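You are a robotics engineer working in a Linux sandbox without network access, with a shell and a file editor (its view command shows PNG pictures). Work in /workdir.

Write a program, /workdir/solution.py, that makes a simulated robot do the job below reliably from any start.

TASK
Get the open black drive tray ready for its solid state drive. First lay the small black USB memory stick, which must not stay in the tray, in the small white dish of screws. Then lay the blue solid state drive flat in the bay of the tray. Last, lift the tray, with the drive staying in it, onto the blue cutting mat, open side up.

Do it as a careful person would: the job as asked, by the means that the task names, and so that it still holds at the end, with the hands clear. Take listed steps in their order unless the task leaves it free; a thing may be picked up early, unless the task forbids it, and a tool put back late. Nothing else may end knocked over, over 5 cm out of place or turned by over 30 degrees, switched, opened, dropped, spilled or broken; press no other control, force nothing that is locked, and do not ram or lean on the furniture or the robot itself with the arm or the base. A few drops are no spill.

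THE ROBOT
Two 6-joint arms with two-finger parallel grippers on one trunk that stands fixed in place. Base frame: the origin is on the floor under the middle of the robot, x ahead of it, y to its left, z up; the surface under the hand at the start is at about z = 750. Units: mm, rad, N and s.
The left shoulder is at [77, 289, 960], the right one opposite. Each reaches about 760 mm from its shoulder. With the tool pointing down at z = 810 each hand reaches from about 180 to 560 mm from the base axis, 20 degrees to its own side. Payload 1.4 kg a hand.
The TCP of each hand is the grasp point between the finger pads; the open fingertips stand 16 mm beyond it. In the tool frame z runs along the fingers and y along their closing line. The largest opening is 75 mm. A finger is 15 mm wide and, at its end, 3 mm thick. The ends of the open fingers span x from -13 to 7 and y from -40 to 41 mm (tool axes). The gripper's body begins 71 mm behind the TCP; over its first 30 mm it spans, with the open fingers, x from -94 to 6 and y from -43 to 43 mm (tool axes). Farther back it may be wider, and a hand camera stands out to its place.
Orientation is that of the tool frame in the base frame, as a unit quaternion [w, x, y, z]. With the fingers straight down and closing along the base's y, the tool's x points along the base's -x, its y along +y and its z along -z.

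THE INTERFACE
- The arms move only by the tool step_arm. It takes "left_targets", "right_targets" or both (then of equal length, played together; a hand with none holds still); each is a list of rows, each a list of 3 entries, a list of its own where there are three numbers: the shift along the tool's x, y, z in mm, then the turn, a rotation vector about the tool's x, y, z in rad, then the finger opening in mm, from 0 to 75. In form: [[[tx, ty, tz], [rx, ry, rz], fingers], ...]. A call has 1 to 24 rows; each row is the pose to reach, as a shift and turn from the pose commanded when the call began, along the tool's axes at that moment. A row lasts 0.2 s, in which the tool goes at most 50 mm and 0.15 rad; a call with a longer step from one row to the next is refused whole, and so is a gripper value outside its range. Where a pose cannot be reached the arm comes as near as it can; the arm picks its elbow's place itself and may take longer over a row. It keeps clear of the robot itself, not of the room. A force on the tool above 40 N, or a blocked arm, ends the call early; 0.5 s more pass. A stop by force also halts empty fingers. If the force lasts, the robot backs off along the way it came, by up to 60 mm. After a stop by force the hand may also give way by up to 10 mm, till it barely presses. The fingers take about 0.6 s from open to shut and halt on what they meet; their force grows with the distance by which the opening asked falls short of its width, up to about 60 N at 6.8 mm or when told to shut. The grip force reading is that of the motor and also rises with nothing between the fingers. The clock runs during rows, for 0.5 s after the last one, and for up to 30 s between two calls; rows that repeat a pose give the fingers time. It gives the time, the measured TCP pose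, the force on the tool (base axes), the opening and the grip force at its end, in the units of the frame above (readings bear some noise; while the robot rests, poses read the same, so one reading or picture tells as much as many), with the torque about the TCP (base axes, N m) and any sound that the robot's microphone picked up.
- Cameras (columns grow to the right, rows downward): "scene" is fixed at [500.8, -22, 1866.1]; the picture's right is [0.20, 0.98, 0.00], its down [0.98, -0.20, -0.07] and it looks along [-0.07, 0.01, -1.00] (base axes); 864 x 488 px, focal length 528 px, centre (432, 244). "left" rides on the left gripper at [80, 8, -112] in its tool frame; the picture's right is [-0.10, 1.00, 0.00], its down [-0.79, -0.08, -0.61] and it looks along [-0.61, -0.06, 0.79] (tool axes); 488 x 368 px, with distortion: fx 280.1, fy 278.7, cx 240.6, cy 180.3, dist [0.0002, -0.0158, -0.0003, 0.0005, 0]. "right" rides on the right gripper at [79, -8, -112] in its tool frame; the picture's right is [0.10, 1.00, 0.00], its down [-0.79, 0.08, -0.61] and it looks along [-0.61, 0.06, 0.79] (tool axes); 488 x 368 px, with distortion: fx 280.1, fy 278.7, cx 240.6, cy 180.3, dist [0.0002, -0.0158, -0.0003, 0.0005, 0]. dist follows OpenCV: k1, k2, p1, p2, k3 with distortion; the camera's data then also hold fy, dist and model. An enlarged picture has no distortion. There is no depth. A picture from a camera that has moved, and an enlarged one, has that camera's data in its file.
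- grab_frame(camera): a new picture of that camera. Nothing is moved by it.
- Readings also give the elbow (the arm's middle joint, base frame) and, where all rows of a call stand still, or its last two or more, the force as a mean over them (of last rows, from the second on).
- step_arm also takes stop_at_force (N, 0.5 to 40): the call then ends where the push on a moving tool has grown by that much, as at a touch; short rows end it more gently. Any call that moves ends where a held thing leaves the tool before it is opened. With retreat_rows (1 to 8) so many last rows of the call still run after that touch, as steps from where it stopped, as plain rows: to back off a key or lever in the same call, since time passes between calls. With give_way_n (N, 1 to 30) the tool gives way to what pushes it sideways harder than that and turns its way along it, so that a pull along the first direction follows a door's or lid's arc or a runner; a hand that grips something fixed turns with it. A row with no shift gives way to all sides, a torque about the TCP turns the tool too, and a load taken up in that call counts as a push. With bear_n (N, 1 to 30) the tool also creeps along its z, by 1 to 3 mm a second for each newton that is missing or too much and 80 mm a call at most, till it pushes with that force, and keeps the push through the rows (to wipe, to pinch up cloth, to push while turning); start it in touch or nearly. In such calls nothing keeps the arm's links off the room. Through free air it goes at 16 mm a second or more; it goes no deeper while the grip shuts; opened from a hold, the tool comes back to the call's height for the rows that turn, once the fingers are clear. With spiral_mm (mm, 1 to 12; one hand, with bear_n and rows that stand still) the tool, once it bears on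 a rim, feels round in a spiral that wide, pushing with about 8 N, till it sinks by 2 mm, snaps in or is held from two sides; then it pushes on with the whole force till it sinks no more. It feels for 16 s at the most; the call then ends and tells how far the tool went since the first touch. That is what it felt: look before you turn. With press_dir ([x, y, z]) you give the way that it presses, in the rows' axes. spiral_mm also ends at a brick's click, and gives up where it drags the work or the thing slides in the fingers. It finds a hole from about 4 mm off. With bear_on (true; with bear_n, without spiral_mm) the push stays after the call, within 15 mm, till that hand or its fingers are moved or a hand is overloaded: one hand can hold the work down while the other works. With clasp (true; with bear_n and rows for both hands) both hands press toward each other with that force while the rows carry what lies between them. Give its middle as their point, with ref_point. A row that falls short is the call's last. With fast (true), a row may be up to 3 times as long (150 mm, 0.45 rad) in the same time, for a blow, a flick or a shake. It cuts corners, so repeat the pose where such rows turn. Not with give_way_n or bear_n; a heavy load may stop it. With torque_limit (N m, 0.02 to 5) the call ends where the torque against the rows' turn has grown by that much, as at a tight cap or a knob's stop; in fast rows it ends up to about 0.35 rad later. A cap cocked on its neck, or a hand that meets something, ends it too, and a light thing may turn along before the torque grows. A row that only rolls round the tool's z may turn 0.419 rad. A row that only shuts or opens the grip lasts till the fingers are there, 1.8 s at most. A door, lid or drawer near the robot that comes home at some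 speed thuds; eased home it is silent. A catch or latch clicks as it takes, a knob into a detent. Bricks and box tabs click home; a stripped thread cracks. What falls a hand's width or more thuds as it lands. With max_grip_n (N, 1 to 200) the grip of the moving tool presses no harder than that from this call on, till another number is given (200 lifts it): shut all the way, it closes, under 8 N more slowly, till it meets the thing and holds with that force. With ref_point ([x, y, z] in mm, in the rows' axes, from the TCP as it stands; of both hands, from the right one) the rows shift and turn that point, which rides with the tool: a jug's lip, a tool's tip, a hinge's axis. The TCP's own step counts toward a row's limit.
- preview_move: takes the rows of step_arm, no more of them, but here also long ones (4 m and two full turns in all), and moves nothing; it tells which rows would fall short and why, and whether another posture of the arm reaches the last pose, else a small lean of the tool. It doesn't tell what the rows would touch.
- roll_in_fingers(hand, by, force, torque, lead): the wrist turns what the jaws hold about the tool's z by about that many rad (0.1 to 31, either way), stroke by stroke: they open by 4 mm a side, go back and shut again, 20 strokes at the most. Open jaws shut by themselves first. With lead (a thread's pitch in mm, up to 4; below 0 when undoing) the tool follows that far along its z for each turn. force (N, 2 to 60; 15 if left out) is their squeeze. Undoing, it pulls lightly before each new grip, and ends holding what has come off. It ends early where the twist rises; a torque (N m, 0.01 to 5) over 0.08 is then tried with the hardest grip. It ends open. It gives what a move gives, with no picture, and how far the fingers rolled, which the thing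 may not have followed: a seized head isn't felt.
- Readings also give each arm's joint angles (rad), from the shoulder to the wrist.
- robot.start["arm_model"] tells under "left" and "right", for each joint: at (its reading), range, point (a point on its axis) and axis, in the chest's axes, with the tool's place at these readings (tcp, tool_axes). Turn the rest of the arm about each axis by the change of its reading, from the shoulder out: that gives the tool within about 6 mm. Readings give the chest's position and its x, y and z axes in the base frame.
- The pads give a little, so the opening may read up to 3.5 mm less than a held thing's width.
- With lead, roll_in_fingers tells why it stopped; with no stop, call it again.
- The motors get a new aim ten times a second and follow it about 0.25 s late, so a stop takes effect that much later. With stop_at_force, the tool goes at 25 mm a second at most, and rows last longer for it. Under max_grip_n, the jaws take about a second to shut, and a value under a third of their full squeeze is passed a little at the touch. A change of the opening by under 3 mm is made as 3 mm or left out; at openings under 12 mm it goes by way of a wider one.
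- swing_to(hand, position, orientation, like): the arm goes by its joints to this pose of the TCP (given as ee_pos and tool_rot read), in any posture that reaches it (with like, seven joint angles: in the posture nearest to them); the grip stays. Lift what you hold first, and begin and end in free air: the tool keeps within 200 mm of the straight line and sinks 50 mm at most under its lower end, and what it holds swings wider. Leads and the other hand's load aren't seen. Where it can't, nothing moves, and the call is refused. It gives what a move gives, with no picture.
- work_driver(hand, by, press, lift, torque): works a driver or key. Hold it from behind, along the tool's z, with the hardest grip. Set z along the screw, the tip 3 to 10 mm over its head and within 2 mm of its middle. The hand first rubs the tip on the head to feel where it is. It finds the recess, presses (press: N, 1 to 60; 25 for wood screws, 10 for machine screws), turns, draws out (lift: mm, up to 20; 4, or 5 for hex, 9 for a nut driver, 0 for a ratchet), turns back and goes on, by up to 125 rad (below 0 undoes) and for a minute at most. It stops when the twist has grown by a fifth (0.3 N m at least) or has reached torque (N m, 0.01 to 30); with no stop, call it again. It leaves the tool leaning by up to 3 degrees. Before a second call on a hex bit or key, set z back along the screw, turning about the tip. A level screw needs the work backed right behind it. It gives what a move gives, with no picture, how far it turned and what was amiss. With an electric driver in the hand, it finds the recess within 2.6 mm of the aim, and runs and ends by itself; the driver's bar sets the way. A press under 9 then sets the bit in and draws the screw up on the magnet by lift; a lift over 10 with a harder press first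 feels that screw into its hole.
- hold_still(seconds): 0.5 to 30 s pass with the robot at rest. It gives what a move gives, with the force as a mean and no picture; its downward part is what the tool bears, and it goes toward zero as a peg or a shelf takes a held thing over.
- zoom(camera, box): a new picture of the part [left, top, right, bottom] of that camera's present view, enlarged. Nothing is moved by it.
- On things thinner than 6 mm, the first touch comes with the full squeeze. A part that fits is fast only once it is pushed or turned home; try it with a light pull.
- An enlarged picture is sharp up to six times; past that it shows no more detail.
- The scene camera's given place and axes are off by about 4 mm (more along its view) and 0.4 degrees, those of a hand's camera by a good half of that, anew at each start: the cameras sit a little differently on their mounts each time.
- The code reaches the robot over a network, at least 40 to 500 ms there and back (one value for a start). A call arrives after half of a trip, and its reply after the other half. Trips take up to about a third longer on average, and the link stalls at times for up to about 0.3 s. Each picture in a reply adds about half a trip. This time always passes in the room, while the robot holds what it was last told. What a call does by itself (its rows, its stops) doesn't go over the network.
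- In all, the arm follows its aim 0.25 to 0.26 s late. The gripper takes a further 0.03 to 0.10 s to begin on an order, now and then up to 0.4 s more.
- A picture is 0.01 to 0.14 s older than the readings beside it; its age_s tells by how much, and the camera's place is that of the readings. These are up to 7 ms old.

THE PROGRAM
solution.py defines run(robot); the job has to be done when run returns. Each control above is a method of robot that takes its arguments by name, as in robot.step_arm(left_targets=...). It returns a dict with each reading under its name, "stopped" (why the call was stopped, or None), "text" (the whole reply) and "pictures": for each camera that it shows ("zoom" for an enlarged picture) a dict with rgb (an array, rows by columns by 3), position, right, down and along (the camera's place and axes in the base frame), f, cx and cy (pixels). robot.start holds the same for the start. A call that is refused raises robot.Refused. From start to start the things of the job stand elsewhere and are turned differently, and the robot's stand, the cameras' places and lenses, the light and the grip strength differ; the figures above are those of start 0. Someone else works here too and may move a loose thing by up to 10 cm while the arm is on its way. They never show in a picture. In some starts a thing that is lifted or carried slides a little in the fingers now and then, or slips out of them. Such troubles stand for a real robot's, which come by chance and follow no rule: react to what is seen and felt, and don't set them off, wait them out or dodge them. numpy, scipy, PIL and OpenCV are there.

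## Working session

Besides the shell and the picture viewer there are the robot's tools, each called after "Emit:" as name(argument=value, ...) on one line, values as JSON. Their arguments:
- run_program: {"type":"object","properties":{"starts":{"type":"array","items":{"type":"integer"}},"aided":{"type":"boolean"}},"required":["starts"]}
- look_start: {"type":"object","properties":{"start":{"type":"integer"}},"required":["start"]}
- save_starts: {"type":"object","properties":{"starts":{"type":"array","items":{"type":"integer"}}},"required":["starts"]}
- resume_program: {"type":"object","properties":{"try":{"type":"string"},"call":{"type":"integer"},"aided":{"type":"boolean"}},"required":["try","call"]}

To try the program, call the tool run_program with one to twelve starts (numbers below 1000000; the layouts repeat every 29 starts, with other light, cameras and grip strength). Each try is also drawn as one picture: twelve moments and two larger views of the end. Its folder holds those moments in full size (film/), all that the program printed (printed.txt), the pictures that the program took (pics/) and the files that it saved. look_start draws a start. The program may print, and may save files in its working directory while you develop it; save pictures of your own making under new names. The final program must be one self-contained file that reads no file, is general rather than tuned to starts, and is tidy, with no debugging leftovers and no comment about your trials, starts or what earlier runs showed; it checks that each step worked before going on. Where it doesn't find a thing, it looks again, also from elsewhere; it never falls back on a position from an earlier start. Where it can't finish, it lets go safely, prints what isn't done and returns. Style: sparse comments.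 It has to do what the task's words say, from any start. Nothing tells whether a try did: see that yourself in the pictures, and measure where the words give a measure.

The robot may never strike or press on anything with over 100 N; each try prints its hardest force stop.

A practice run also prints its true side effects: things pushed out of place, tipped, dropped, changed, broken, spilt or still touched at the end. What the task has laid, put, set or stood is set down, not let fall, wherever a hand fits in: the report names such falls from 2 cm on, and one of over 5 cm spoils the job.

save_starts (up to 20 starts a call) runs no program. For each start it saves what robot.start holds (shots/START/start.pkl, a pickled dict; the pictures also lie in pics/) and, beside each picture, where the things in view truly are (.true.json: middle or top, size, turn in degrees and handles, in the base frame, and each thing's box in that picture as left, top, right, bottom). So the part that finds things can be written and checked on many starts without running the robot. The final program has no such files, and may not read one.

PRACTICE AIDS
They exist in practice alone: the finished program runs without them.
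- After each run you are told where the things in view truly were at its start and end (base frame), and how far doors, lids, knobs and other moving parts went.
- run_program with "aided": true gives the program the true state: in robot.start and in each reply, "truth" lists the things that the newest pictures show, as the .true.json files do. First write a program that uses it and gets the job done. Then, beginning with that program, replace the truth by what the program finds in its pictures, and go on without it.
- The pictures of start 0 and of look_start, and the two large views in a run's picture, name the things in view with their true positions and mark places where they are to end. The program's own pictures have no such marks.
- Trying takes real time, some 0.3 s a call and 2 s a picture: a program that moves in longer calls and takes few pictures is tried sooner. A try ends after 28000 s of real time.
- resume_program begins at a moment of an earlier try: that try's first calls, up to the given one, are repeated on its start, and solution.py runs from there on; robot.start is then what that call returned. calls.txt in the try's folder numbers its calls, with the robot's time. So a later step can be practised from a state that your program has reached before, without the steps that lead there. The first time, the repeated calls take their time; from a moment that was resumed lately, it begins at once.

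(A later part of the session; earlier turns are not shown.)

Emit:
run_program(starts=[7,36,65,94,25,54,83], aided=true)

```text
start 7: the program ran to its end; ended at 342 s after 212 calls; force stops 0; side effects: none; picture: runs/017_start7/film.png
truly, at the start (base frame, mm): usb stick middle [344.0, -55.0, 759.0], turned 118.0 degrees; white screw dish top [405.0, -212.0, 751.0], turned 105.0 degrees; solid state drive middle [213.0, 172.0, 753.0], turned 90.0 degrees; black enclosure tray bay top [348.0, -54.0, 755.0], turned 28.0 degrees; enclosure tray middle [362.0, -46.0, 766.0], turned 28.0 degrees; blue cutting mat top [650.0, -50.0, 753.0], turned -90.0 degrees; drive screw middle [392.0, -190.0, 755.0], turned -167.0 degrees; drive screw middle [394.0, -207.0, 754.0], turned -42.0 degrees; drive screw middle [405.0, -185.0, 754.0], turned -119.0 degrees; drive screw middle [408.0, -198.0, 754.0], turned 0.0 degrees; drive screw middle [402.0, -219.0, 754.0], turned -53.0 degrees; screw dish middle [405.0, -212.0, 756.0], turned 105.0 degrees; drive screw middle [415.0, -216.0, 755.0], turned 143.0 degrees; hard drive middle [535.0, 375.0, 763.0], turned -86.0 degrees; cutting mat middle [649.0, -49.0, 751.0], turned -90.0 degrees; screwdriver middle [574.0, -398.0, 757.0], turned -153.0 degrees
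truly, at the end (base frame, mm): usb stick middle [405.0, -216.0, 762.0], turned 104.0 degrees; white screw dish top [405.0, -212.0, 751.0], turned 105.0 degrees; solid state drive middle [597.0, -131.0, 761.0], turned -88.0 degrees; black enclosure tray bay top [596.0, -127.0, 758.0], turned -90.0 degrees; enclosure tray middle [596.0, -143.0, 769.0], turned -90.0 degrees; blue cutting mat top [650.0, -50.0, 753.0], turned -90.0 degrees; hard drive middle [525.0, 570.0, 763.0], turned -95.0 degrees; hard drive middle [535.0, 375.0, 763.0], turned -86.0 degrees; square usb plug middle [546.0, -531.0, 756.0], turned 160.0 degrees; screwdriver middle [574.0, -398.0, 757.0], turned -153.0 degrees; drive screw middle [402.0, -219.0, 754.0], turned -53.0 degrees; drive screw middle [394.0, -207.0, 754.0], turned -43.0 degrees; screw dish middle [405.0, -212.0, 756.0], turned 105.0 degrees; drive screw middle [415.0, -216.0, 755.0], turned 143.0 degrees; drive screw middle [392.0, -190.0, 755.0], turned -167.0 degrees; drive screw middle [408.0, -198.0, 754.0], turned 0.0 degrees
truly, parts that move: grey enclosure power switch turns from -12 (shut) to 12 (open) degrees: -12 at the start, -12 to -12 on the way, -12 at the end; black enclosure power switch turns from -12 (shut) to 12 (open) degrees: -12 at the start, -12 to -12 on the way, -12 at the end
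the left arm stopped short: stopped in row 8 (left hand): the held thing left the tool; the commanded pose is now the measured one
the right arm stopped short: stopped in row 11 (right hand): the held thing left the tool; the commanded pose is now the measured one

start 36: the program ran to its end; ended at 241 s after 150 calls; force stops 0; side effects: none; picture: runs/017_start36/film.png
truly, at the start (base frame, mm): usb stick middle [344.0, -55.0, 759.0], turned 118.0 degrees; white screw dish top [405.0, -212.0, 751.0], turned 105.0 degrees; solid state drive middle [213.0, 172.0, 753.0], turned 90.0 degrees; black enclosure tray bay top [348.0, -54.0, 755.0], turned 28.0 degrees; enclosure tray middle [362.0, -46.0, 766.0], turned 28.0 degrees; blue cutting mat top [650.0, -50.0, 753.0], turned -90.0 degrees; drive screw middle [392.0, -190.0, 755.0], turned -167.0 degrees; drive screw middle [394.0, -207.0, 754.0], turned -42.0 degrees; screw dish middle [405.0, -212.0, 756.0], turned 105.0 degrees; drive screw middle [402.0, -219.0, 754.0], turned -53.0 degrees; drive screw middle [415.0, -216.0, 755.0], turned 143.0 degrees; drive screw middle [403.0, -240.0, 755.0], turned 132.0 degrees; drive screw middle [420.0, -236.0, 754.0], turned -146.0 degrees; cutting mat middle [649.0, -49.0, 751.0], turned -90.0 degrees; screwdriver middle [574.0, -398.0, 757.0], turned -153.0 degrees
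truly, at the end (base frame, mm): usb stick middle [406.0, -215.0, 762.0], turned 103.0 degrees; white screw dish top [405.0, -212.0, 751.0], turned 105.0 degrees; solid state drive middle [596.0, -126.0, 761.0], turned -89.0 degrees; black enclosure tray bay top [596.0, -125.0, 758.0], turned -89.0 degrees; enclosure tray middle [596.0, -142.0, 769.0], turned -89.0 degrees; blue cutting mat top [650.0, -50.0, 753.0], turned -90.0 degrees; hard drive middle [525.0, 570.0, 763.0], turned -95.0 degrees; hard drive middle [535.0, 375.0, 763.0], turned -86.0 degrees; square usb plug middle [546.0, -531.0, 756.0], turned 160.0 degrees; screwdriver middle [574.0, -398.0, 757.0], turned -153.0 degrees; screw dish middle [405.0, -212.0, 756.0], turned 105.0 degrees; rubber foot middle [503.0, 725.0, 753.0], turned -90.0 degrees; rubber foot middle [503.0, 745.0, 753.0], turned -90.0 degrees; plastic backing card middle [520.0, 735.0, 750.0], turned 0.0 degrees; rubber foot middle [537.0, 725.0, 753.0], turned -90.0 degrees
truly, parts that move: screw box lid turns from 0 (shut) to 150 (open) degrees: -0 at the start, -0 to -0 on the way, -0 at the end

start 65: the program ran to its end; ended at 261 s after 151 calls; force stops 0; side effects: none; picture: runs/017_start65/film.png
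truly, at the start (base frame, mm): usb stick middle [344.0, -55.0, 759.0], turned 118.0 degrees; white screw dish top [405.0, -212.0, 751.0], turned 105.0 degrees; solid state drive middle [213.0, 172.0, 753.0], turned 90.0 degrees; black enclosure tray bay top [348.0, -54.0, 755.0], turned 28.0 degrees; enclosure tray middle [362.0, -46.0, 766.0], turned 28.0 degrees; blue cutting mat top [650.0, -50.0, 753.0], turned -90.0 degrees; screw dish middle [405.0, -212.0, 756.0], turned 105.0 degrees; hard drive middle [535.0, 375.0, 763.0], turned -86.0 degrees; cutting mat middle [649.0, -49.0, 751.0], turned -90.0 degrees; screwdriver middle [574.0, -398.0, 757.0], turned -153.0 degrees
truly, at the end (base frame, mm): usb stick middle [406.0, -213.0, 762.0], turned 104.0 degrees; white screw dish top [405.0, -212.0, 751.0], turned 105.0 degrees; solid state drive middle [602.0, -123.0, 761.0], turned -90.0 degrees; black enclosure tray bay top [602.0, -122.0, 758.0], turned -90.0 degrees; enclosure tray middle [602.0, -139.0, 769.0], turned -90.0 degrees; blue cutting mat top [650.0, -50.0, 753.0], turned -90.0 degrees; hard drive middle [525.0, 570.0, 763.0], turned -95.0 degrees; hard drive middle [535.0, 375.0, 763.0], turned -86.0 degrees; square usb plug middle [546.0, -531.0, 756.0], turned 160.0 degrees; drive screw middle [420.0, -236.0, 754.0], turned -146.0 degrees; screwdriver middle [574.0, -398.0, 757.0], turned -153.0 degrees; screw dish middle [405.0, -212.0, 756.0], turned 105.0 degrees; drive screw middle [414.0, -216.0, 755.0], turned 143.0 degrees; drive screw middle [408.0, -198.0, 754.0], turned 0.0 degrees; plastic backing card middle [520.0, 735.0, 750.0], turned 0.0 degrees
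truly, parts that move: screw box lid turns from 0 (shut) to 150 (open) degrees: -0 at the start, -0 to -0 on the way, -0 at the end; grey enclosure power switch turns from -12 (shut) to 12 (open) degrees: -12 at the start, -12 to -12 on the way, -12 at the end; black enclosure power switch turns from -12 (shut) to 12 (open) degrees: -12 at the start, -12 to -12 on the way, -12 at the end

start 94: the program ran to its end; ended at 364 s after 213 calls; force stops 0; side effects: none; picture: runs/017_start94/film.png
truly, at the start (base frame, mm): usb stick middle [344.0, -55.0, 759.0], turned 118.0 degrees; white screw dish top [405.0, -212.0, 751.0], turned 105.0 degrees; solid state drive middle [213.0, 172.0, 753.0], turned 90.0 degrees; black enclosure tray bay top [348.0, -54.0, 755.0], turned 28.0 degrees; enclosure tray middle [362.0, -46.0, 766.0], turned 28.0 degrees; blue cutting mat top [650.0, -50.0, 753.0], turned -90.0 degrees; drive screw middle [392.0, -190.0, 755.0], turned -167.0 degrees; screw dish middle [405.0, -212.0, 756.0], turned 105.0 degrees; screwdriver middle [574.0, -398.0, 757.0], turned -153.0 degrees; cutting mat middle [649.0, -49.0, 751.0], turned -90.0 degrees; square usb plug middle [546.0, -531.0, 756.0], turned 160.0 degrees
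truly, at the end (base frame, mm): usb stick middle [406.0, -215.0, 762.0], turned 103.0 degrees; white screw dish top [405.0, -212.0, 751.0], turned 105.0 degrees; solid state drive middle [593.0, -126.0, 761.0], turned -90.0 degrees; black enclosure tray bay top [592.0, -125.0, 758.0], turned -89.0 degrees; enclosure tray middle [593.0, -142.0, 769.0], turned -89.0 degrees; blue cutting mat top [650.0, -50.0, 753.0], turned -90.0 degrees; hard drive middle [525.0, 570.0, 763.0], turned -95.0 degrees; hard drive middle [535.0, 375.0, 763.0], turned -86.0 degrees; square usb plug middle [546.0, -531.0, 756.0], turned 160.0 degrees; screwdriver middle [574.0, -398.0, 757.0], turned -153.0 degrees; screw dish middle [405.0, -212.0, 756.0], turned 105.0 degrees; plastic backing card middle [520.0, 735.0, 750.0], turned 0.0 degrees
truly, parts that move: screw box lid turns from 0 (shut) to 150 (open) degrees: -0 at the start, -0 to -0 on the way, -0 at the end
nothing was felt under the hand
the left arm stopped short: out of reach
the left arm stopped short: out of reach
the left arm stopped short: out of reach
the left arm stopped short: out of reach

start 25: the program ran to its end; ended at 190 s after 123 calls; force stops 0; side effects: none; picture: runs/017_start25/film.png
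truly, at the start (base frame, mm): usb stick middle [415.0, -56.0, 759.0], turned -2.0 degrees; white screw dish top [294.0, -277.0, 751.0], turned 86.0 degrees; solid state drive middle [234.0, 197.0, 753.0], turned 60.0 degrees; black enclosure tray bay top [415.0, -60.0, 755.0], turned -92.0 degrees; enclosure tray middle [414.0, -76.0, 766.0], turned -92.0 degrees; blue cutting mat top [650.0, -50.0, 753.0], turned -90.0 degrees; drive screw middle [302.0, -284.0, 755.0], turned 124.0 degrees; drive screw middle [301.0, -265.0, 754.0], turned -19.0 degrees; drive screw middle [300.0, -304.0, 754.0], turned -165.0 degrees; drive screw middle [302.0, -251.0, 754.0], turned -138.0 degrees; screw dish middle [294.0, -277.0, 756.0], turned 86.0 degrees; drive screw middle [288.0, -283.0, 754.0], turned -72.0 degrees; drive screw middle [285.0, -269.0, 754.0], turned -61.0 degrees; drive screw middle [288.0, -252.0, 755.0], turned 174.0 degrees; black enclosure power switch middle [419.0, -171.0, 767.0], turned to -12.0 degrees (shut -12.0, open 12.0); screwdriver middle [574.0, -398.0, 757.0], turned -153.0 degrees
truly, at the end (base frame, mm): usb stick middle [292.0, -279.0, 762.0], turned 84.0 degrees; white screw dish top [294.0, -277.0, 751.0], turned 86.0 degrees; solid state drive middle [596.0, -115.0, 761.0], turned 91.0 degrees; black enclosure tray bay top [596.0, -115.0, 758.0], turned -90.0 degrees; enclosure tray middle [597.0, -131.0, 769.0], turned -90.0 degrees; blue cutting mat top [650.0, -50.0, 753.0], turned -90.0 degrees; screw dish middle [294.0, -277.0, 756.0], turned 86.0 degrees; drive screw middle [288.0, -252.0, 755.0], turned 174.0 degrees; drive screw middle [302.0, -251.0, 754.0], turned -138.0 degrees; square usb plug middle [546.0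, -531.0, 756.0], turned 160.0 degrees; hard drive middle [535.0, 375.0, 763.0], turned -86.0 degrees; screwdriver middle [574.0, -398.0, 757.0], turned -153.0 degrees
truly, parts that move: black enclosure power switch turns from -12 (shut) to 12 (open) degrees: -12 at the start, -12 to -12 on the way, -12 at the end

start 54: the program ran to its end; ended at 445 s after 222 calls; force stops 0; side effects: none; picture: runs/017_start54/film.png
truly, at the start (base frame, mm): usb stick middle [415.0, -56.0, 759.0], turned -2.0 degrees; white screw dish top [294.0, -277.0, 751.0], turned 86.0 degrees; solid state drive middle [234.0, 197.0, 753.0], turned 60.0 degrees; black enclosure tray bay top [415.0, -60.0, 755.0], turned -92.0 degrees; enclosure tray middle [414.0, -76.0, 766.0], turned -92.0 degrees; blue cutting mat top [650.0, -50.0, 753.0], turned -90.0 degrees; drive screw middle [302.0, -251.0, 754.0], turned -138.0 degrees; drive screw middle [288.0, -252.0, 755.0], turned 174.0 degrees; drive screw middle [301.0, -265.0, 754.0], turned -19.0 degrees; drive screw middle [285.0, -269.0, 754.0], turned -61.0 degrees; drive screw middle [302.0, -284.0, 755.0], turned 124.0 degrees; screw dish middle [294.0, -277.0, 756.0], turned 86.0 degrees; drive screw middle [288.0, -283.0, 754.0], turned -72.0 degrees; drive screw middle [300.0, -304.0, 754.0], turned -165.0 degrees; drive screw middle [283.0, -303.0, 755.0], turned 113.0 degrees; black enclosure power switch middle [419.0, -171.0, 767.0], turned to -12.0 degrees (shut -12.0, open 12.0)
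truly, at the end (base frame, mm): usb stick middle [293.0, -279.0, 762.0], turned 85.0 degrees; white screw dish top [294.0, -277.0, 751.0], turned 86.0 degrees; solid state drive middle [599.0, -117.0, 761.0], turned 91.0 degrees; black enclosure tray bay top [598.0, -117.0, 758.0], turned -89.0 degrees; enclosure tray middle [598.0, -133.0, 769.0], turned -89.0 degrees; blue cutting mat top [650.0, -50.0, 753.0], turned -90.0 degrees; screw dish middle [294.0, -277.0, 756.0], turned 86.0 degrees; hard drive middle [525.0, 570.0, 763.0], turned -95.0 degrees; square usb plug middle [546.0, -531.0, 756.0], turned 160.0 degrees; hard drive middle [535.0, 375.0, 763.0], turned -86.0 degrees; screwdriver middle [574.0, -398.0, 757.0], turned -153.0 degrees; plastic backing card middle [520.0, 735.0, 750.0], turned 0.0 degrees
truly, parts that move: black enclosure power switch turns from -12 (shut) to 12 (open) degrees: -12 at the start, -12 to -12 on the way, -12 at the end
there is no way to grasp the drive
there is no way to grasp the drive
there is no way to grasp the drive

start 83: the program ran to its end; ended at 201 s after 120 calls; force stops 0; side effects: none; picture: runs/017_start83/film.png
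truly, at the start (base frame, mm): usb stick middle [415.0, -56.0, 759.0], turned -2.0 degrees; white screw dish top [294.0, -277.0, 751.0], turned 86.0 degrees; solid state drive middle [234.0, 197.0, 753.0], turned 60.0 degrees; black enclosure tray bay top [415.0, -60.0, 755.0], turned -92.0 degrees; enclosure tray middle [414.0, -76.0, 766.0], turned -92.0 degrees; blue cutting mat top [650.0, -50.0, 753.0], turned -90.0 degrees; drive screw middle [288.0, -252.0, 755.0], turned 174.0 degrees; screw dish middle [294.0, -277.0, 756.0], turned 86.0 degrees; drive screw middle [288.0, -283.0, 754.0], turned -72.0 degrees; drive screw middle [302.0, -284.0, 755.0], turned 124.0 degrees; drive screw middle [283.0, -303.0, 755.0], turned 113.0 degrees; drive screw middle [300.0, -304.0, 754.0], turned -165.0 degrees; hard drive middle [535.0, 375.0, 763.0], turned -86.0 degrees; cutting mat middle [649.0, -49.0, 751.0], turned -90.0 degrees; screwdriver middle [574.0, -398.0, 757.0], turned -153.0 degrees
truly, at the end (base frame, mm): usb stick middle [293.0, -278.0, 762.0], turned 85.0 degrees; white screw dish top [294.0, -277.0, 751.0], turned 86.0 degrees; solid state drive middle [597.0, -115.0, 761.0], turned 90.0 degrees; black enclosure tray bay top [597.0, -116.0, 758.0], turned -90.0 degrees; enclosure tray middle [597.0, -132.0, 769.0], turned -90.0 degrees; blue cutting mat top [650.0, -50.0, 753.0], turned -90.0 degrees; screw dish middle [294.0, -277.0, 756.0], turned 86.0 degrees; hard drive middle [525.0, 570.0, 763.0], turned -95.0 degrees; square usb plug middle [546.0, -531.0, 756.0], turned 160.0 degrees; hard drive middle [535.0, 375.0, 763.0], turned -86.0 degrees; screwdriver middle [574.0, -398.0, 757.0], turned -153.0 degrees; plastic backing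 card middle [520.0, 735.0, 750.0], turned 0.0 degrees
truly, parts that move: black enclosure power switch turns from -12 (shut) to 12 (open) degrees: -12 at the start, -12 to -12 on the way, -12 at the end; screw box lid turns from 0 (shut) to 150 (open) degrees: -0 at the start, -0 to -0 on the way, -0 at the end
```

```bash
cd /workdir/dev; f(){ grep -v drift ../runs/$1/dev.txt | cut -c1-$4 | sed 's/  */ /g' | awk -v a=$2 -v b=$3 '$1>=a && $1<=b' | grep -v "area dish\|area tray\|calibr\|stick\|gap\|beside" | awk '{k=$1 $3; if($3=="plan" && k==last) next; last=k; print}'; }; f 017_start94 44 135 250 | head -64; echo; f 017_start54 44 100 150 | head -34; for s in 7 36 65 25 83; do echo == $s; grep -h "contact\|drawn" -A2 ../runs/017_start$s/dev.txt | grep "contact\|drawn\|sight drive" | sed 's/  */ /g' | cut -c1-120 | uniq -f2; done
```

```text
49 65s area drive [390 0] 0.99 @[208. 161.9 753.2] 89.7
50 65s close drive 0.99 @[208.6 162.4 747.9] 89.8
50 65s plan drive left 1.61 pitch 0 on [0. 0. 1.] at [248. 123. 767.] -90 to [343. -63. 755.] 28 ease 0.45
50 65s contact left -0.92 [0. 1. 7.] [-0.2 0. -0.98] 0 [83. -0. 0.]
56 82s sight drive 0.95 shift [ 8.3 -7.9 2.4] tilt [-4.2 2.5] @[216.9 154.5 752.4] 88.4
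56 82s plan drive right 2.18 pitch 8 on [0.6 0. 1.8] at [244. 157. 769.] 88 to [343. -63. 755.] 28 ease 0.36
56 82s contact left -1.0 [-0. 2. 7.] [-0.39 0.01 -0.92] -92 [58. -2. -0.]
60 95s lower [ 0.3 -0.3 0.6]
61 96s touch 6.5 -0.7 [211.8 160.6 770.8]
62 98s touch 3 1.0 [211.8 160.6 769.5]
63 98s touch 3 3.3 [211.9 160.7 768.8]
65 104s drawn [253.9 164.5 767.4] [-14. 5.2 6.6]
68 111s sight drive 0.99 shift [-16.2 0.1 1.3] tilt [-0.4 0.4] @[227.1 158.7 753.1] 89.7
68 111s plan drive right 2.13 pitch 8 on [0.6 0. 1.8] at [246. 158. 771.] 90 to [343. -63. 755.] 28 ease 0.39
68 111s contact left -0.45 [-0. 53. 4.] [-0.64 0. -0.76] -90 [38. -0. -0.]
70 117s sight drive 0.99 shift [-1.9 -9.6 1.9] tilt [-0.2 0.9] @[224.3 149.8 755.1] 89.8
70 117s plan drive right 1.66 pitch 0 on [0. 0. 1.] at [249. 126. 772.] 90 to [343. -63. 755.] 28 ease 0.51
70 117s contact left -0.61 [-0. 53. 4.] [-0.64 0. -0.76] -90 [58. -0. -0.]
73 125s lower [-0.9 -0.3 0.2]
74 126s touch 6.5 -0.5 [180.1 152.6 768.2]
75 128s touch 3 -0.1 [180. 152.5 765.6]
76 129s touch 3 -0.9 [179.2 152.4 761.8]
77 130s touch 3 -0.1 [179.7 152.2 759.6]
78 131s touch 3 -0.3 [179.5 152.9 756.4]
79 132s touch 3 2.4 [179.1 152.7 756.1]
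79 132s PRINT nothing was felt under the hand
86 143s area drive [224. 152.] 0.99 @[225. 161.3 747.5] 91.4
86 143s plan drive right 3.88 pitch 30 on [-30. 0. 3.9] at [246. 124. 768.] 91 to [343. -63. 755.] 28 ease 0.32
86 143s contact left -0.53 [ 0. 53. 4.] [-0.64 -0.02 -0.76] 91 [38. 1. 0.]
87 151s REPLY None {'left hand out of reach, approached as far as the arm can': "row 15 (row 15: the arm would meet the robot's body; short by 9.0 mm and 0.017 rad)"}
87 151s PRINT the left arm stopped short: out of reach
93 156s area drive [225. 161.] 0.99 @[225. 161.3 747.6] 91.4
93 156s plan drive right 3.88 pitch 30 on [-30. 0. 3.9] at [246. 124. 768.] 91 to [343. -63. 755.] 28 ease 0.32
93 156s contact left -0.68 [ 0. 53. 4.] [-0.64 -0.02 -0.76] 91 [38. 1. 0.]
94 164s REPLY None {'left hand out of reach, approached as far as the arm can': "row 14 (row 14: the arm would meet the robot's body; short by 5.0 mm and 0.017 rad)"}
94 164s PRINT the left arm stopped short: out of reach
100 169s area drive [225. 161.] 0.99 @[225. 161.3 747.6] 91.4
100 169s plan drive right 3.88 pitch 30 on [-30. 0. 3.9] at [246. 124. 768.] 91 to [343. -63. 755.] 28 ease 0.32
100 169s contact left -0.83 [ 0. 53. 4.] [-0.64 -0.02 -0.76] 91 [38. 1. 0.]
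101 177s REPLY None {'left hand out of reach, approached as far as the arm can': "row 15 (row 15: the arm would meet the robot's body; short by 9.0 mm and 0.017 rad)"}
101 177s PRINT the left arm stopped short: out of reach
107 182s area drive [225. 161.] 0.99 @[225. 161.3 747.6] 91.4
107 182s plan drive right 3.88 pitch 30 on [-30. 0. 3.9] at [246. 124. 768.] 91 to [343. -63. 755.] 28 ease 0.32
107 182s contact left -0.98 [-0. 53. 4.] [-0.64 -0.02 -0.76] 91 [38. 1. 0.]
108 190s REPLY None {'left hand out of reach, approached as far as the arm can': "row 15 (row 15: the arm would meet the robot's body; short by 12.0 mm and 0.035 rad)"}
108 190s PRINT the left arm stopped short: out of reach
114 195s area drive [225. 161.] 0.99 @[225. 161.3 747.6] 91.4
114 195s plan drive right 3.88 pitch 30 on [-30. 0. 3.9] at [246. 124. 768.] 91 to [343. -63. 755.] 28 ease 0.32
114 195s contact left -1.0 [0. 2. 7.] [-0.39 -0.01 -0.92] -89 [38. 1. 0.]
117 208s sight drive 0.99 shift [-1.2 -9. 4.7] tilt [ 0.1 -0. ] @[223.8 152.3 754.7] 89.8
117 208s plan drive right 1.65 pitch 8 on [0.6 0. 1.8] at [249. 125. 772.] 90 to [343. -63. 755.] 28 ease 0.61
117 208s contact left -1.0 [-0. 2. 7.] [-0.39 0. -0.92] -90 [58. -0. -0.]
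121 215s lower [-1.4 -1.1 -2.1]
122 217s touch 6.5 -0.8 [228.3 154.3 770.8]
123 218s touch 3 1.1 [228.2 154.4 769.7]
124 219s touch 3 3.7 [228. 154.3 769.3]
126 224s drawn [274. 156.1 768.5] [-8. 4.2 2.8]
129 228s sight drive 0.99 shift [-21.1 0.1 0.4] tilt [-0.1 -0.2] @[237.7 152.3 755.1] 91.9
129 228s plan drive right 1.56 pitch 8 on [0.6 0. 1.8] at [252. 137. 773.] 92 to [343. -63. 755.] 28 ease 0.67
129 228s contact left -0.41 [-0. 53. 4.] [-0.64 -0.02 -0.76] -88 [38. 1. -0.]
131 230s sight drive 0.99 shift [-0.8 -1. -0.3] tilt [-0.2 0.1] @[236.8 150.9 754.9] 92.1
131 230s plan drive right 1.74 pitch 8 on [0.6 0. 1.8] at [251. 136. 773.] 92 to [343. -63. 755.] 28 ease 0.58
131 230s contact left -0.47 [-0. 53. 4.] [-0.64 -0.02 -0.76] -88 [38. 1. -0.]
134 238s lower [-0.9 -0.2 -1.2]

51 78s area drive [390 0] 0.76 @[236.4 185.4 756.9] -120.3
52 78s close drive 0.99 @[239.6 190.7 756.5] 59.7
52 78s plan drive left 2.83 pitch 30 on [18. 0. 3.9] at [253. 213. 768.] -120 to [421. -67. 755.] 88 ease 0.54
58 95s sight tray 0.84 shift [-5.5 -0.3 2.4] tilt [-1.2 0.4] @[414.6 -83.3 752.4] -91.6
60 99s sight drive 0.97 shift [-10.3 10.3 -1.7] tilt [ 1.2 -1. ] @[229.2 200.9 748.3] 59.3
60 99s plan drive left 3.29 pitch 22 on [30.5 0. 3.2] at [261. 247. 766.] -121 to [413. -66. 757.] 88 ease 0.41
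60 99s contact left -0.2 [-0. 52. 5.] [-0.33 0.2 -0.92] -31 [ 33. -19. -0.]
62 106s sight drive 0.99 shift [ 2.6 -3.8 2.7] tilt [-0.6 0.3] @[234.4 195. 750.7] 59.8
62 106s plan drive left 3.69 pitch 30 on [30. 0. 3.9] at [252. 228. 768.] -120 to [413. -66. 757.] 88 ease 0.31
64 110s sight tray 0.83 shift [ 0.7 -1.5 0.7] tilt [-0.4 1. ] @[413. -84. 752.9] -91.6
66 114s sight drive 0.96 shift [-4.9 5.7 -2.7] tilt [ 1.3 -0.8] @[228.4 201.2 748. ] 59.3
66 114s plan drive left 3.33 pitch 22 on [30.5 0. 3.2] at [260. 248. 766.] -121 to [413. -66. 757.] 88 ease 0.39
66 114s contact left -0.22 [-0. 52. 5.] [-0.33 0.2 -0.92] -31 [ 33. -19. 0.]
68 121s sight drive 0.99 shift [ 3.7 -4.6 2.8] tilt [-0.7 0.2] @[234.8 194.9 750.6] 59.8
68 121s plan drive left 3.68 pitch 30 on [30. 0. 3.9] at [253. 228. 768.] -120 to [413. -66. 757.] 88 ease 0.31
70 125s sight tray 0.83 shift [ 0.5 -1.5 1. ] tilt [-0.3 0.8] @[412.8 -83.5 752.9] -91.6
72 129s sight drive 0.97 shift [-5.3 5.8 -2.8] tilt [ 1.3 -0.7] @[228.1 201.1 747.7] 59.3
72 129s plan drive left 3.34 pitch 22 on [30.5 0. 3.2] at [260. 248. 766.] -121 to [413. -66. 757.] 88 ease 0.39
72 129s contact left -0.22 [ 0. 52. 5.] [-0.33 0.2 -0.92] -31 [ 33. -19. 0.]
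74 136s sight drive 0.99 shift [ 3.8 -4.5 3.2] tilt [-0.6 0.2] @[234.7 195.1 750.8] 59.8
74 136s plan drive left 3.69 pitch 30 on [30. 0. 3.9] at [253. 228. 768.] -120 to [413. -66. 757.] 88 ease 0.31
76 141s sight tray 0.82 shift [ 0.6 -1.7 0.9] tilt [-0.3 0.9] @[412.8 -83.7 753. ] -91.6
78 145s sight drive 0.97 shift [-5.4 5.5 -2.8] tilt [ 1.3 -0.8] @[228.2 200.9 747.9] 59.3
78 145s plan drive left 3.33 pitch 22 on [30.5 0. 3.2] at [260. 248. 766.] -121 to [413. -66. 757.] 88 ease 0.39
78 145s contact left -0.23 [-0. 52. 5.] [-0.33 0.2 -0.92] -31 [ 33. -19. 0.]
80 151s sight drive 0.99 shift [ 3.6 -4.1 2.9] tilt [-0.6 0.1] @[234.4 195.2 750.6] 59.7
80 151s plan drive left 3.69 pitch 30 on [30. 0. 3.9] at [252. 228. 768.] -120 to [413. -66. 757.] 88 ease 0.31
80 151s PRINT there is no way to grasp the drive
86 158s area drive [233. 195.] 0.99 @[239.7 190.7 755.9] 59.7
86 158s plan drive left 2.92 pitch 30 on [18. 0. 3.9] at [253. 213. 768.] -120 to [421. -67. 755.] 88 ease 0.49
89 171s sight tray 0.86 shift [-7.5 -1.4 2.7] tilt [-0.3 0.9] @[412.6 -84.4 752.7] -91.6
91 175s sight drive 0.97 shift [-10.8 10. -2. ] tilt [ 1.2 -0.9] @[228.8 200.7 748. ] 59.4
91 175s plan drive left 3.29 pitch 22 on [30.5 0. 3.2] at [260. 247. 766.] -121 to [412. -66. 757.] 88 ease 0.41
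91 175s contact left -0.2 [-0. 52. 5.] [-0.34 0.2 -0.92] -31 [ 33. -19. 0.]
== 7
52 67s contact left -0.86 [-0. 53. 4.] [-0.64 0. -0.76] -90 [58. -0. 0.]
58 84s contact left -1.0 [-0. 2. 7.] [-0.39 0.01 -0.92] -92 [58. -2. -0.]
66 99s drawn [263.8 153.9 764.6] [-4. 0.6 2.3]
69 103s sight drive 0.99 shift [-23.7 -0.1 2.3] tilt [-0.6 0.1] @[219.2 153.2 754.6] 89.0
69 103s contact left -0.9 [-0. 1. 7.] [-0.2 0. -0.98] 43 [58. -1. 0.]
72 113s sight drive 0.99 shift [2.1 8.9 1.7] tilt [-0.4 -2. ] @[220.1 162.2 756.6] 89.1
72 113s contact left -0.9 [0. 1. 7.] [-0.2 0. -0.98] 44 [58. -1. -0.]
80 128s drawn [260.3 158.8 771.1] [-15.6 0.1 6.1]
83 131s sight drive 0.99 shift [-11.7 -3.4 -0.7] tilt [0.1 0.2] @[242.3 154.2 755.6] 91.2
83 131s contact left -0.2 [ 0. 52. 5.] [-0.39 -0.01 -0.92] 1 [38. 1. 0.]
85 135s sight drive 0.99 shift [-0.2 -2.1 -2.4] tilt [-0. 0.4] @[242.3 152.6 753.1] 91.1
85 135s contact left -0.2 [ 0. 52. 5.] [-0.39 -0.01 -0.92] 1 [38. 1. 0.]
94 151s drawn [228.9 153.3 766.4] [-2.7 -1. 2.7]
97 155s sight drive 0.99 shift [ 3.8 -0. 0.3] tilt [-0.1 0. ] @[268.9 153.8 753.4] 91.2
== 36
51 66s contact left -0.91 [0. 1. 7.] [-0.2 0. -0.98] 0 [58. -0. 0.]
57 83s contact left -1.0 [-0. 2. 7.] [-0.39 0.01 -0.92] -92 [58. -2. -0.]
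66 105s drawn [255.7 163.7 768.3] [-12.2 3.7 6.6]
69 112s sight drive 0.99 shift [-11.8 -1.4 1.8] tilt [-0.5 0.2] @[231.7 157.7 753.6] 88.8
69 112s contact left -0.26 [-0. 52. 5.] [-0.39 0.01 -0.92] -1 [38. -1. -0.]
71 114s sight drive 0.99 shift [-0.2 -1.1 0.3] tilt [-0.1 -0. ] @[230.5 156.9 754. ] 88.8
71 114s contact left -0.3 [ 0. 52. 5.] [-0.39 0.01 -0.92] -1 [38. -1. -0.]
81 132s drawn [216. 157.7 766.1] [-3.3 -0.2 2.7]
84 136s sight drive 0.99 shift [2.6 0.5 0. ] tilt [-0.1 0.1] @[255.6 156.9 754. ] 88.9
== 65
51 71s contact left -0.91 [0. 1. 7.] [-0.2 -0. -0.98] 0 [83. 1. 0.]
57 88s contact left -1.0 [-0. 2. 7.] [-0.39 0.01 -0.92] -92 [58. -2. -0.]
66 111s drawn [255.3 162.9 768.4] [-11.9 4.3 6.7]
69 119s sight drive 0.99 shift [-4.7 -1.7 1.6] tilt [-0.3 0.4] @[238. 156.3 753.7] 90.5
69 119s contact left -0.2 [-0. 52. 5.] [-0.39 -0. -0.92] 1 [38. 0. -0.]
71 121s sight drive 0.99 shift [-0.3 -1. 0.2] tilt [-0. 0.] @[237.2 156.1 753.9] 90.5
71 121s contact left -0.2 [-0. 52. 5.] [-0.39 -0. -0.92] 0 [38. 0. 0.]
81 139s drawn [222.1 156.5 765.7] [-3.8 -0.4 3.4]
84 143s sight drive 0.99 shift [ 1.5 0.8 -0.1] tilt [-0.1 0. ] @[261.4 157.2 753.8] 90.5
== 25
59 89s contact left -0.2 [ 0. 52. 5.] [-0.34 0.19 -0.92] -30 [ 33. -19. -0.]
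61 95s sight drive 0.99 shift [ 0.4 -2.2 2.9] tilt [-0.5 -0.2] @[234.5 196.6 751.2] 60.3
== 83
```

```bash
cd /workdir/dev; ls; wc -l kin.py view.py shapes.py track.py arm.py eyes.py transfer.py job.py; cat job.py
```

```text
a.png
arm.py
b.png
build.py
c.png
collect_main.py
d0.txt
d1.txt
d2.txt
d3.txt
devlog.py
dry.py
exp2.py
exp3.py
exp4.py
exp5.py
eyes.py
fing.pkl
fing.py
fing2.py
fits.pkl
h.png
hook.py
job.py
kin.py
m0.png
m1.png
m2.png
m3.png
moves.py
nom.pkl
old
q.py
shapes.py
show.py
slips.py
sumup.py
t1.py
t1.txt
t10.py
t11.py
t12.py
t13.py
t14.py
t15.py
t16.py
t17.py
t18.py
t19.py
t2.py
t20.py
t21.py
t22.py
t23.py
t24.py
t25.py
t26.py
t27.py
t28.py
t3.py
t4.py
t5.py
t6.py
t7.py
t8.py
t9.py
tplan.py
tplan2.py
track.py
transfer.py
util.py
view.py
  118 kin.py
   62 view.py
  123 shapes.py
  145 track.py
  208 arm.py
  177 eyes.py
  367 transfer.py
   59 job.py
 1259 total
from transfer import *


class Job:
    def __init__(self, robot):
        self.eyes = Eyes(robot, [Arm(robot, 'left'), Arm(robot, 'right')])
        self.seen, self.transfer = self.eyes.seen, None

    def stick_is_in_dish(self):
        self.seen.setdefault('stick', self.seen['tray'])
        stick = self.eyes.find_loose(STICK, (DISH, TRAY))
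        return (np.abs(footprint(stick, STICK, self.seen['dish'])) < DISH.half + 1).all()

    def drive_is_in_bay(self):
        drive = self.eyes.find_loose(DRIVE, (TRAY,))
        inside = (np.abs(footprint(drive, DRIVE, self.seen['tray'] @ BAY)) < (79, 53.5)).all()
        return inside and drive[2, 2] > 0.992 and drive[2, 3] < TABLE + 18

    def tray_is_on_mat(self):
        F, half = self.eyes.mat()
        return (np.abs(footprint(self.seen['tray'], TRAY, F)) < half - 3).all()

    def move_stick(self):
        return StickTransfer(self.eyes, self.seen['stick'], self.seen['dish'])

    def move_drive(self):
        return DriveTransfer(self.eyes, self.seen['drive'], self.seen['tray'])

    def move_tray(self):
        return TrayTransfer(self.eyes, self.seen['tray'])

    def clear_hands(self):
        if self.transfer:
            self.transfer.undo()
        self.eyes.park()

    def work(self):
        """Checks the steps in their order and does the first that is not done, in rounds; returns what is left."""
        steps = [(self.stick_is_in_dish, self.move_stick, 'the USB stick is not in the dish'),
                 (self.drive_is_in_bay, self.move_drive, 'the drive is not in the bay'),
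                 (self.tray_is_on_mat, self.move_tray, 'the tray is not on the mat')]
        left = steps
        for rounds in range(14, -1, -1):
            try:
                self.clear_hands()
                self.eyes.find_vessels()
                left = list(dropwhile(lambda step: step[0](), steps))
                if not left or rounds == 0:
                    break
                self.transfer = left[0][1]()
                self.transfer.run()
            except Trouble as trouble:
                print(trouble)
        return [step[2] for step in left]


def run(robot):
    for text in Job(robot).work():
        print('Not done:', text)
```

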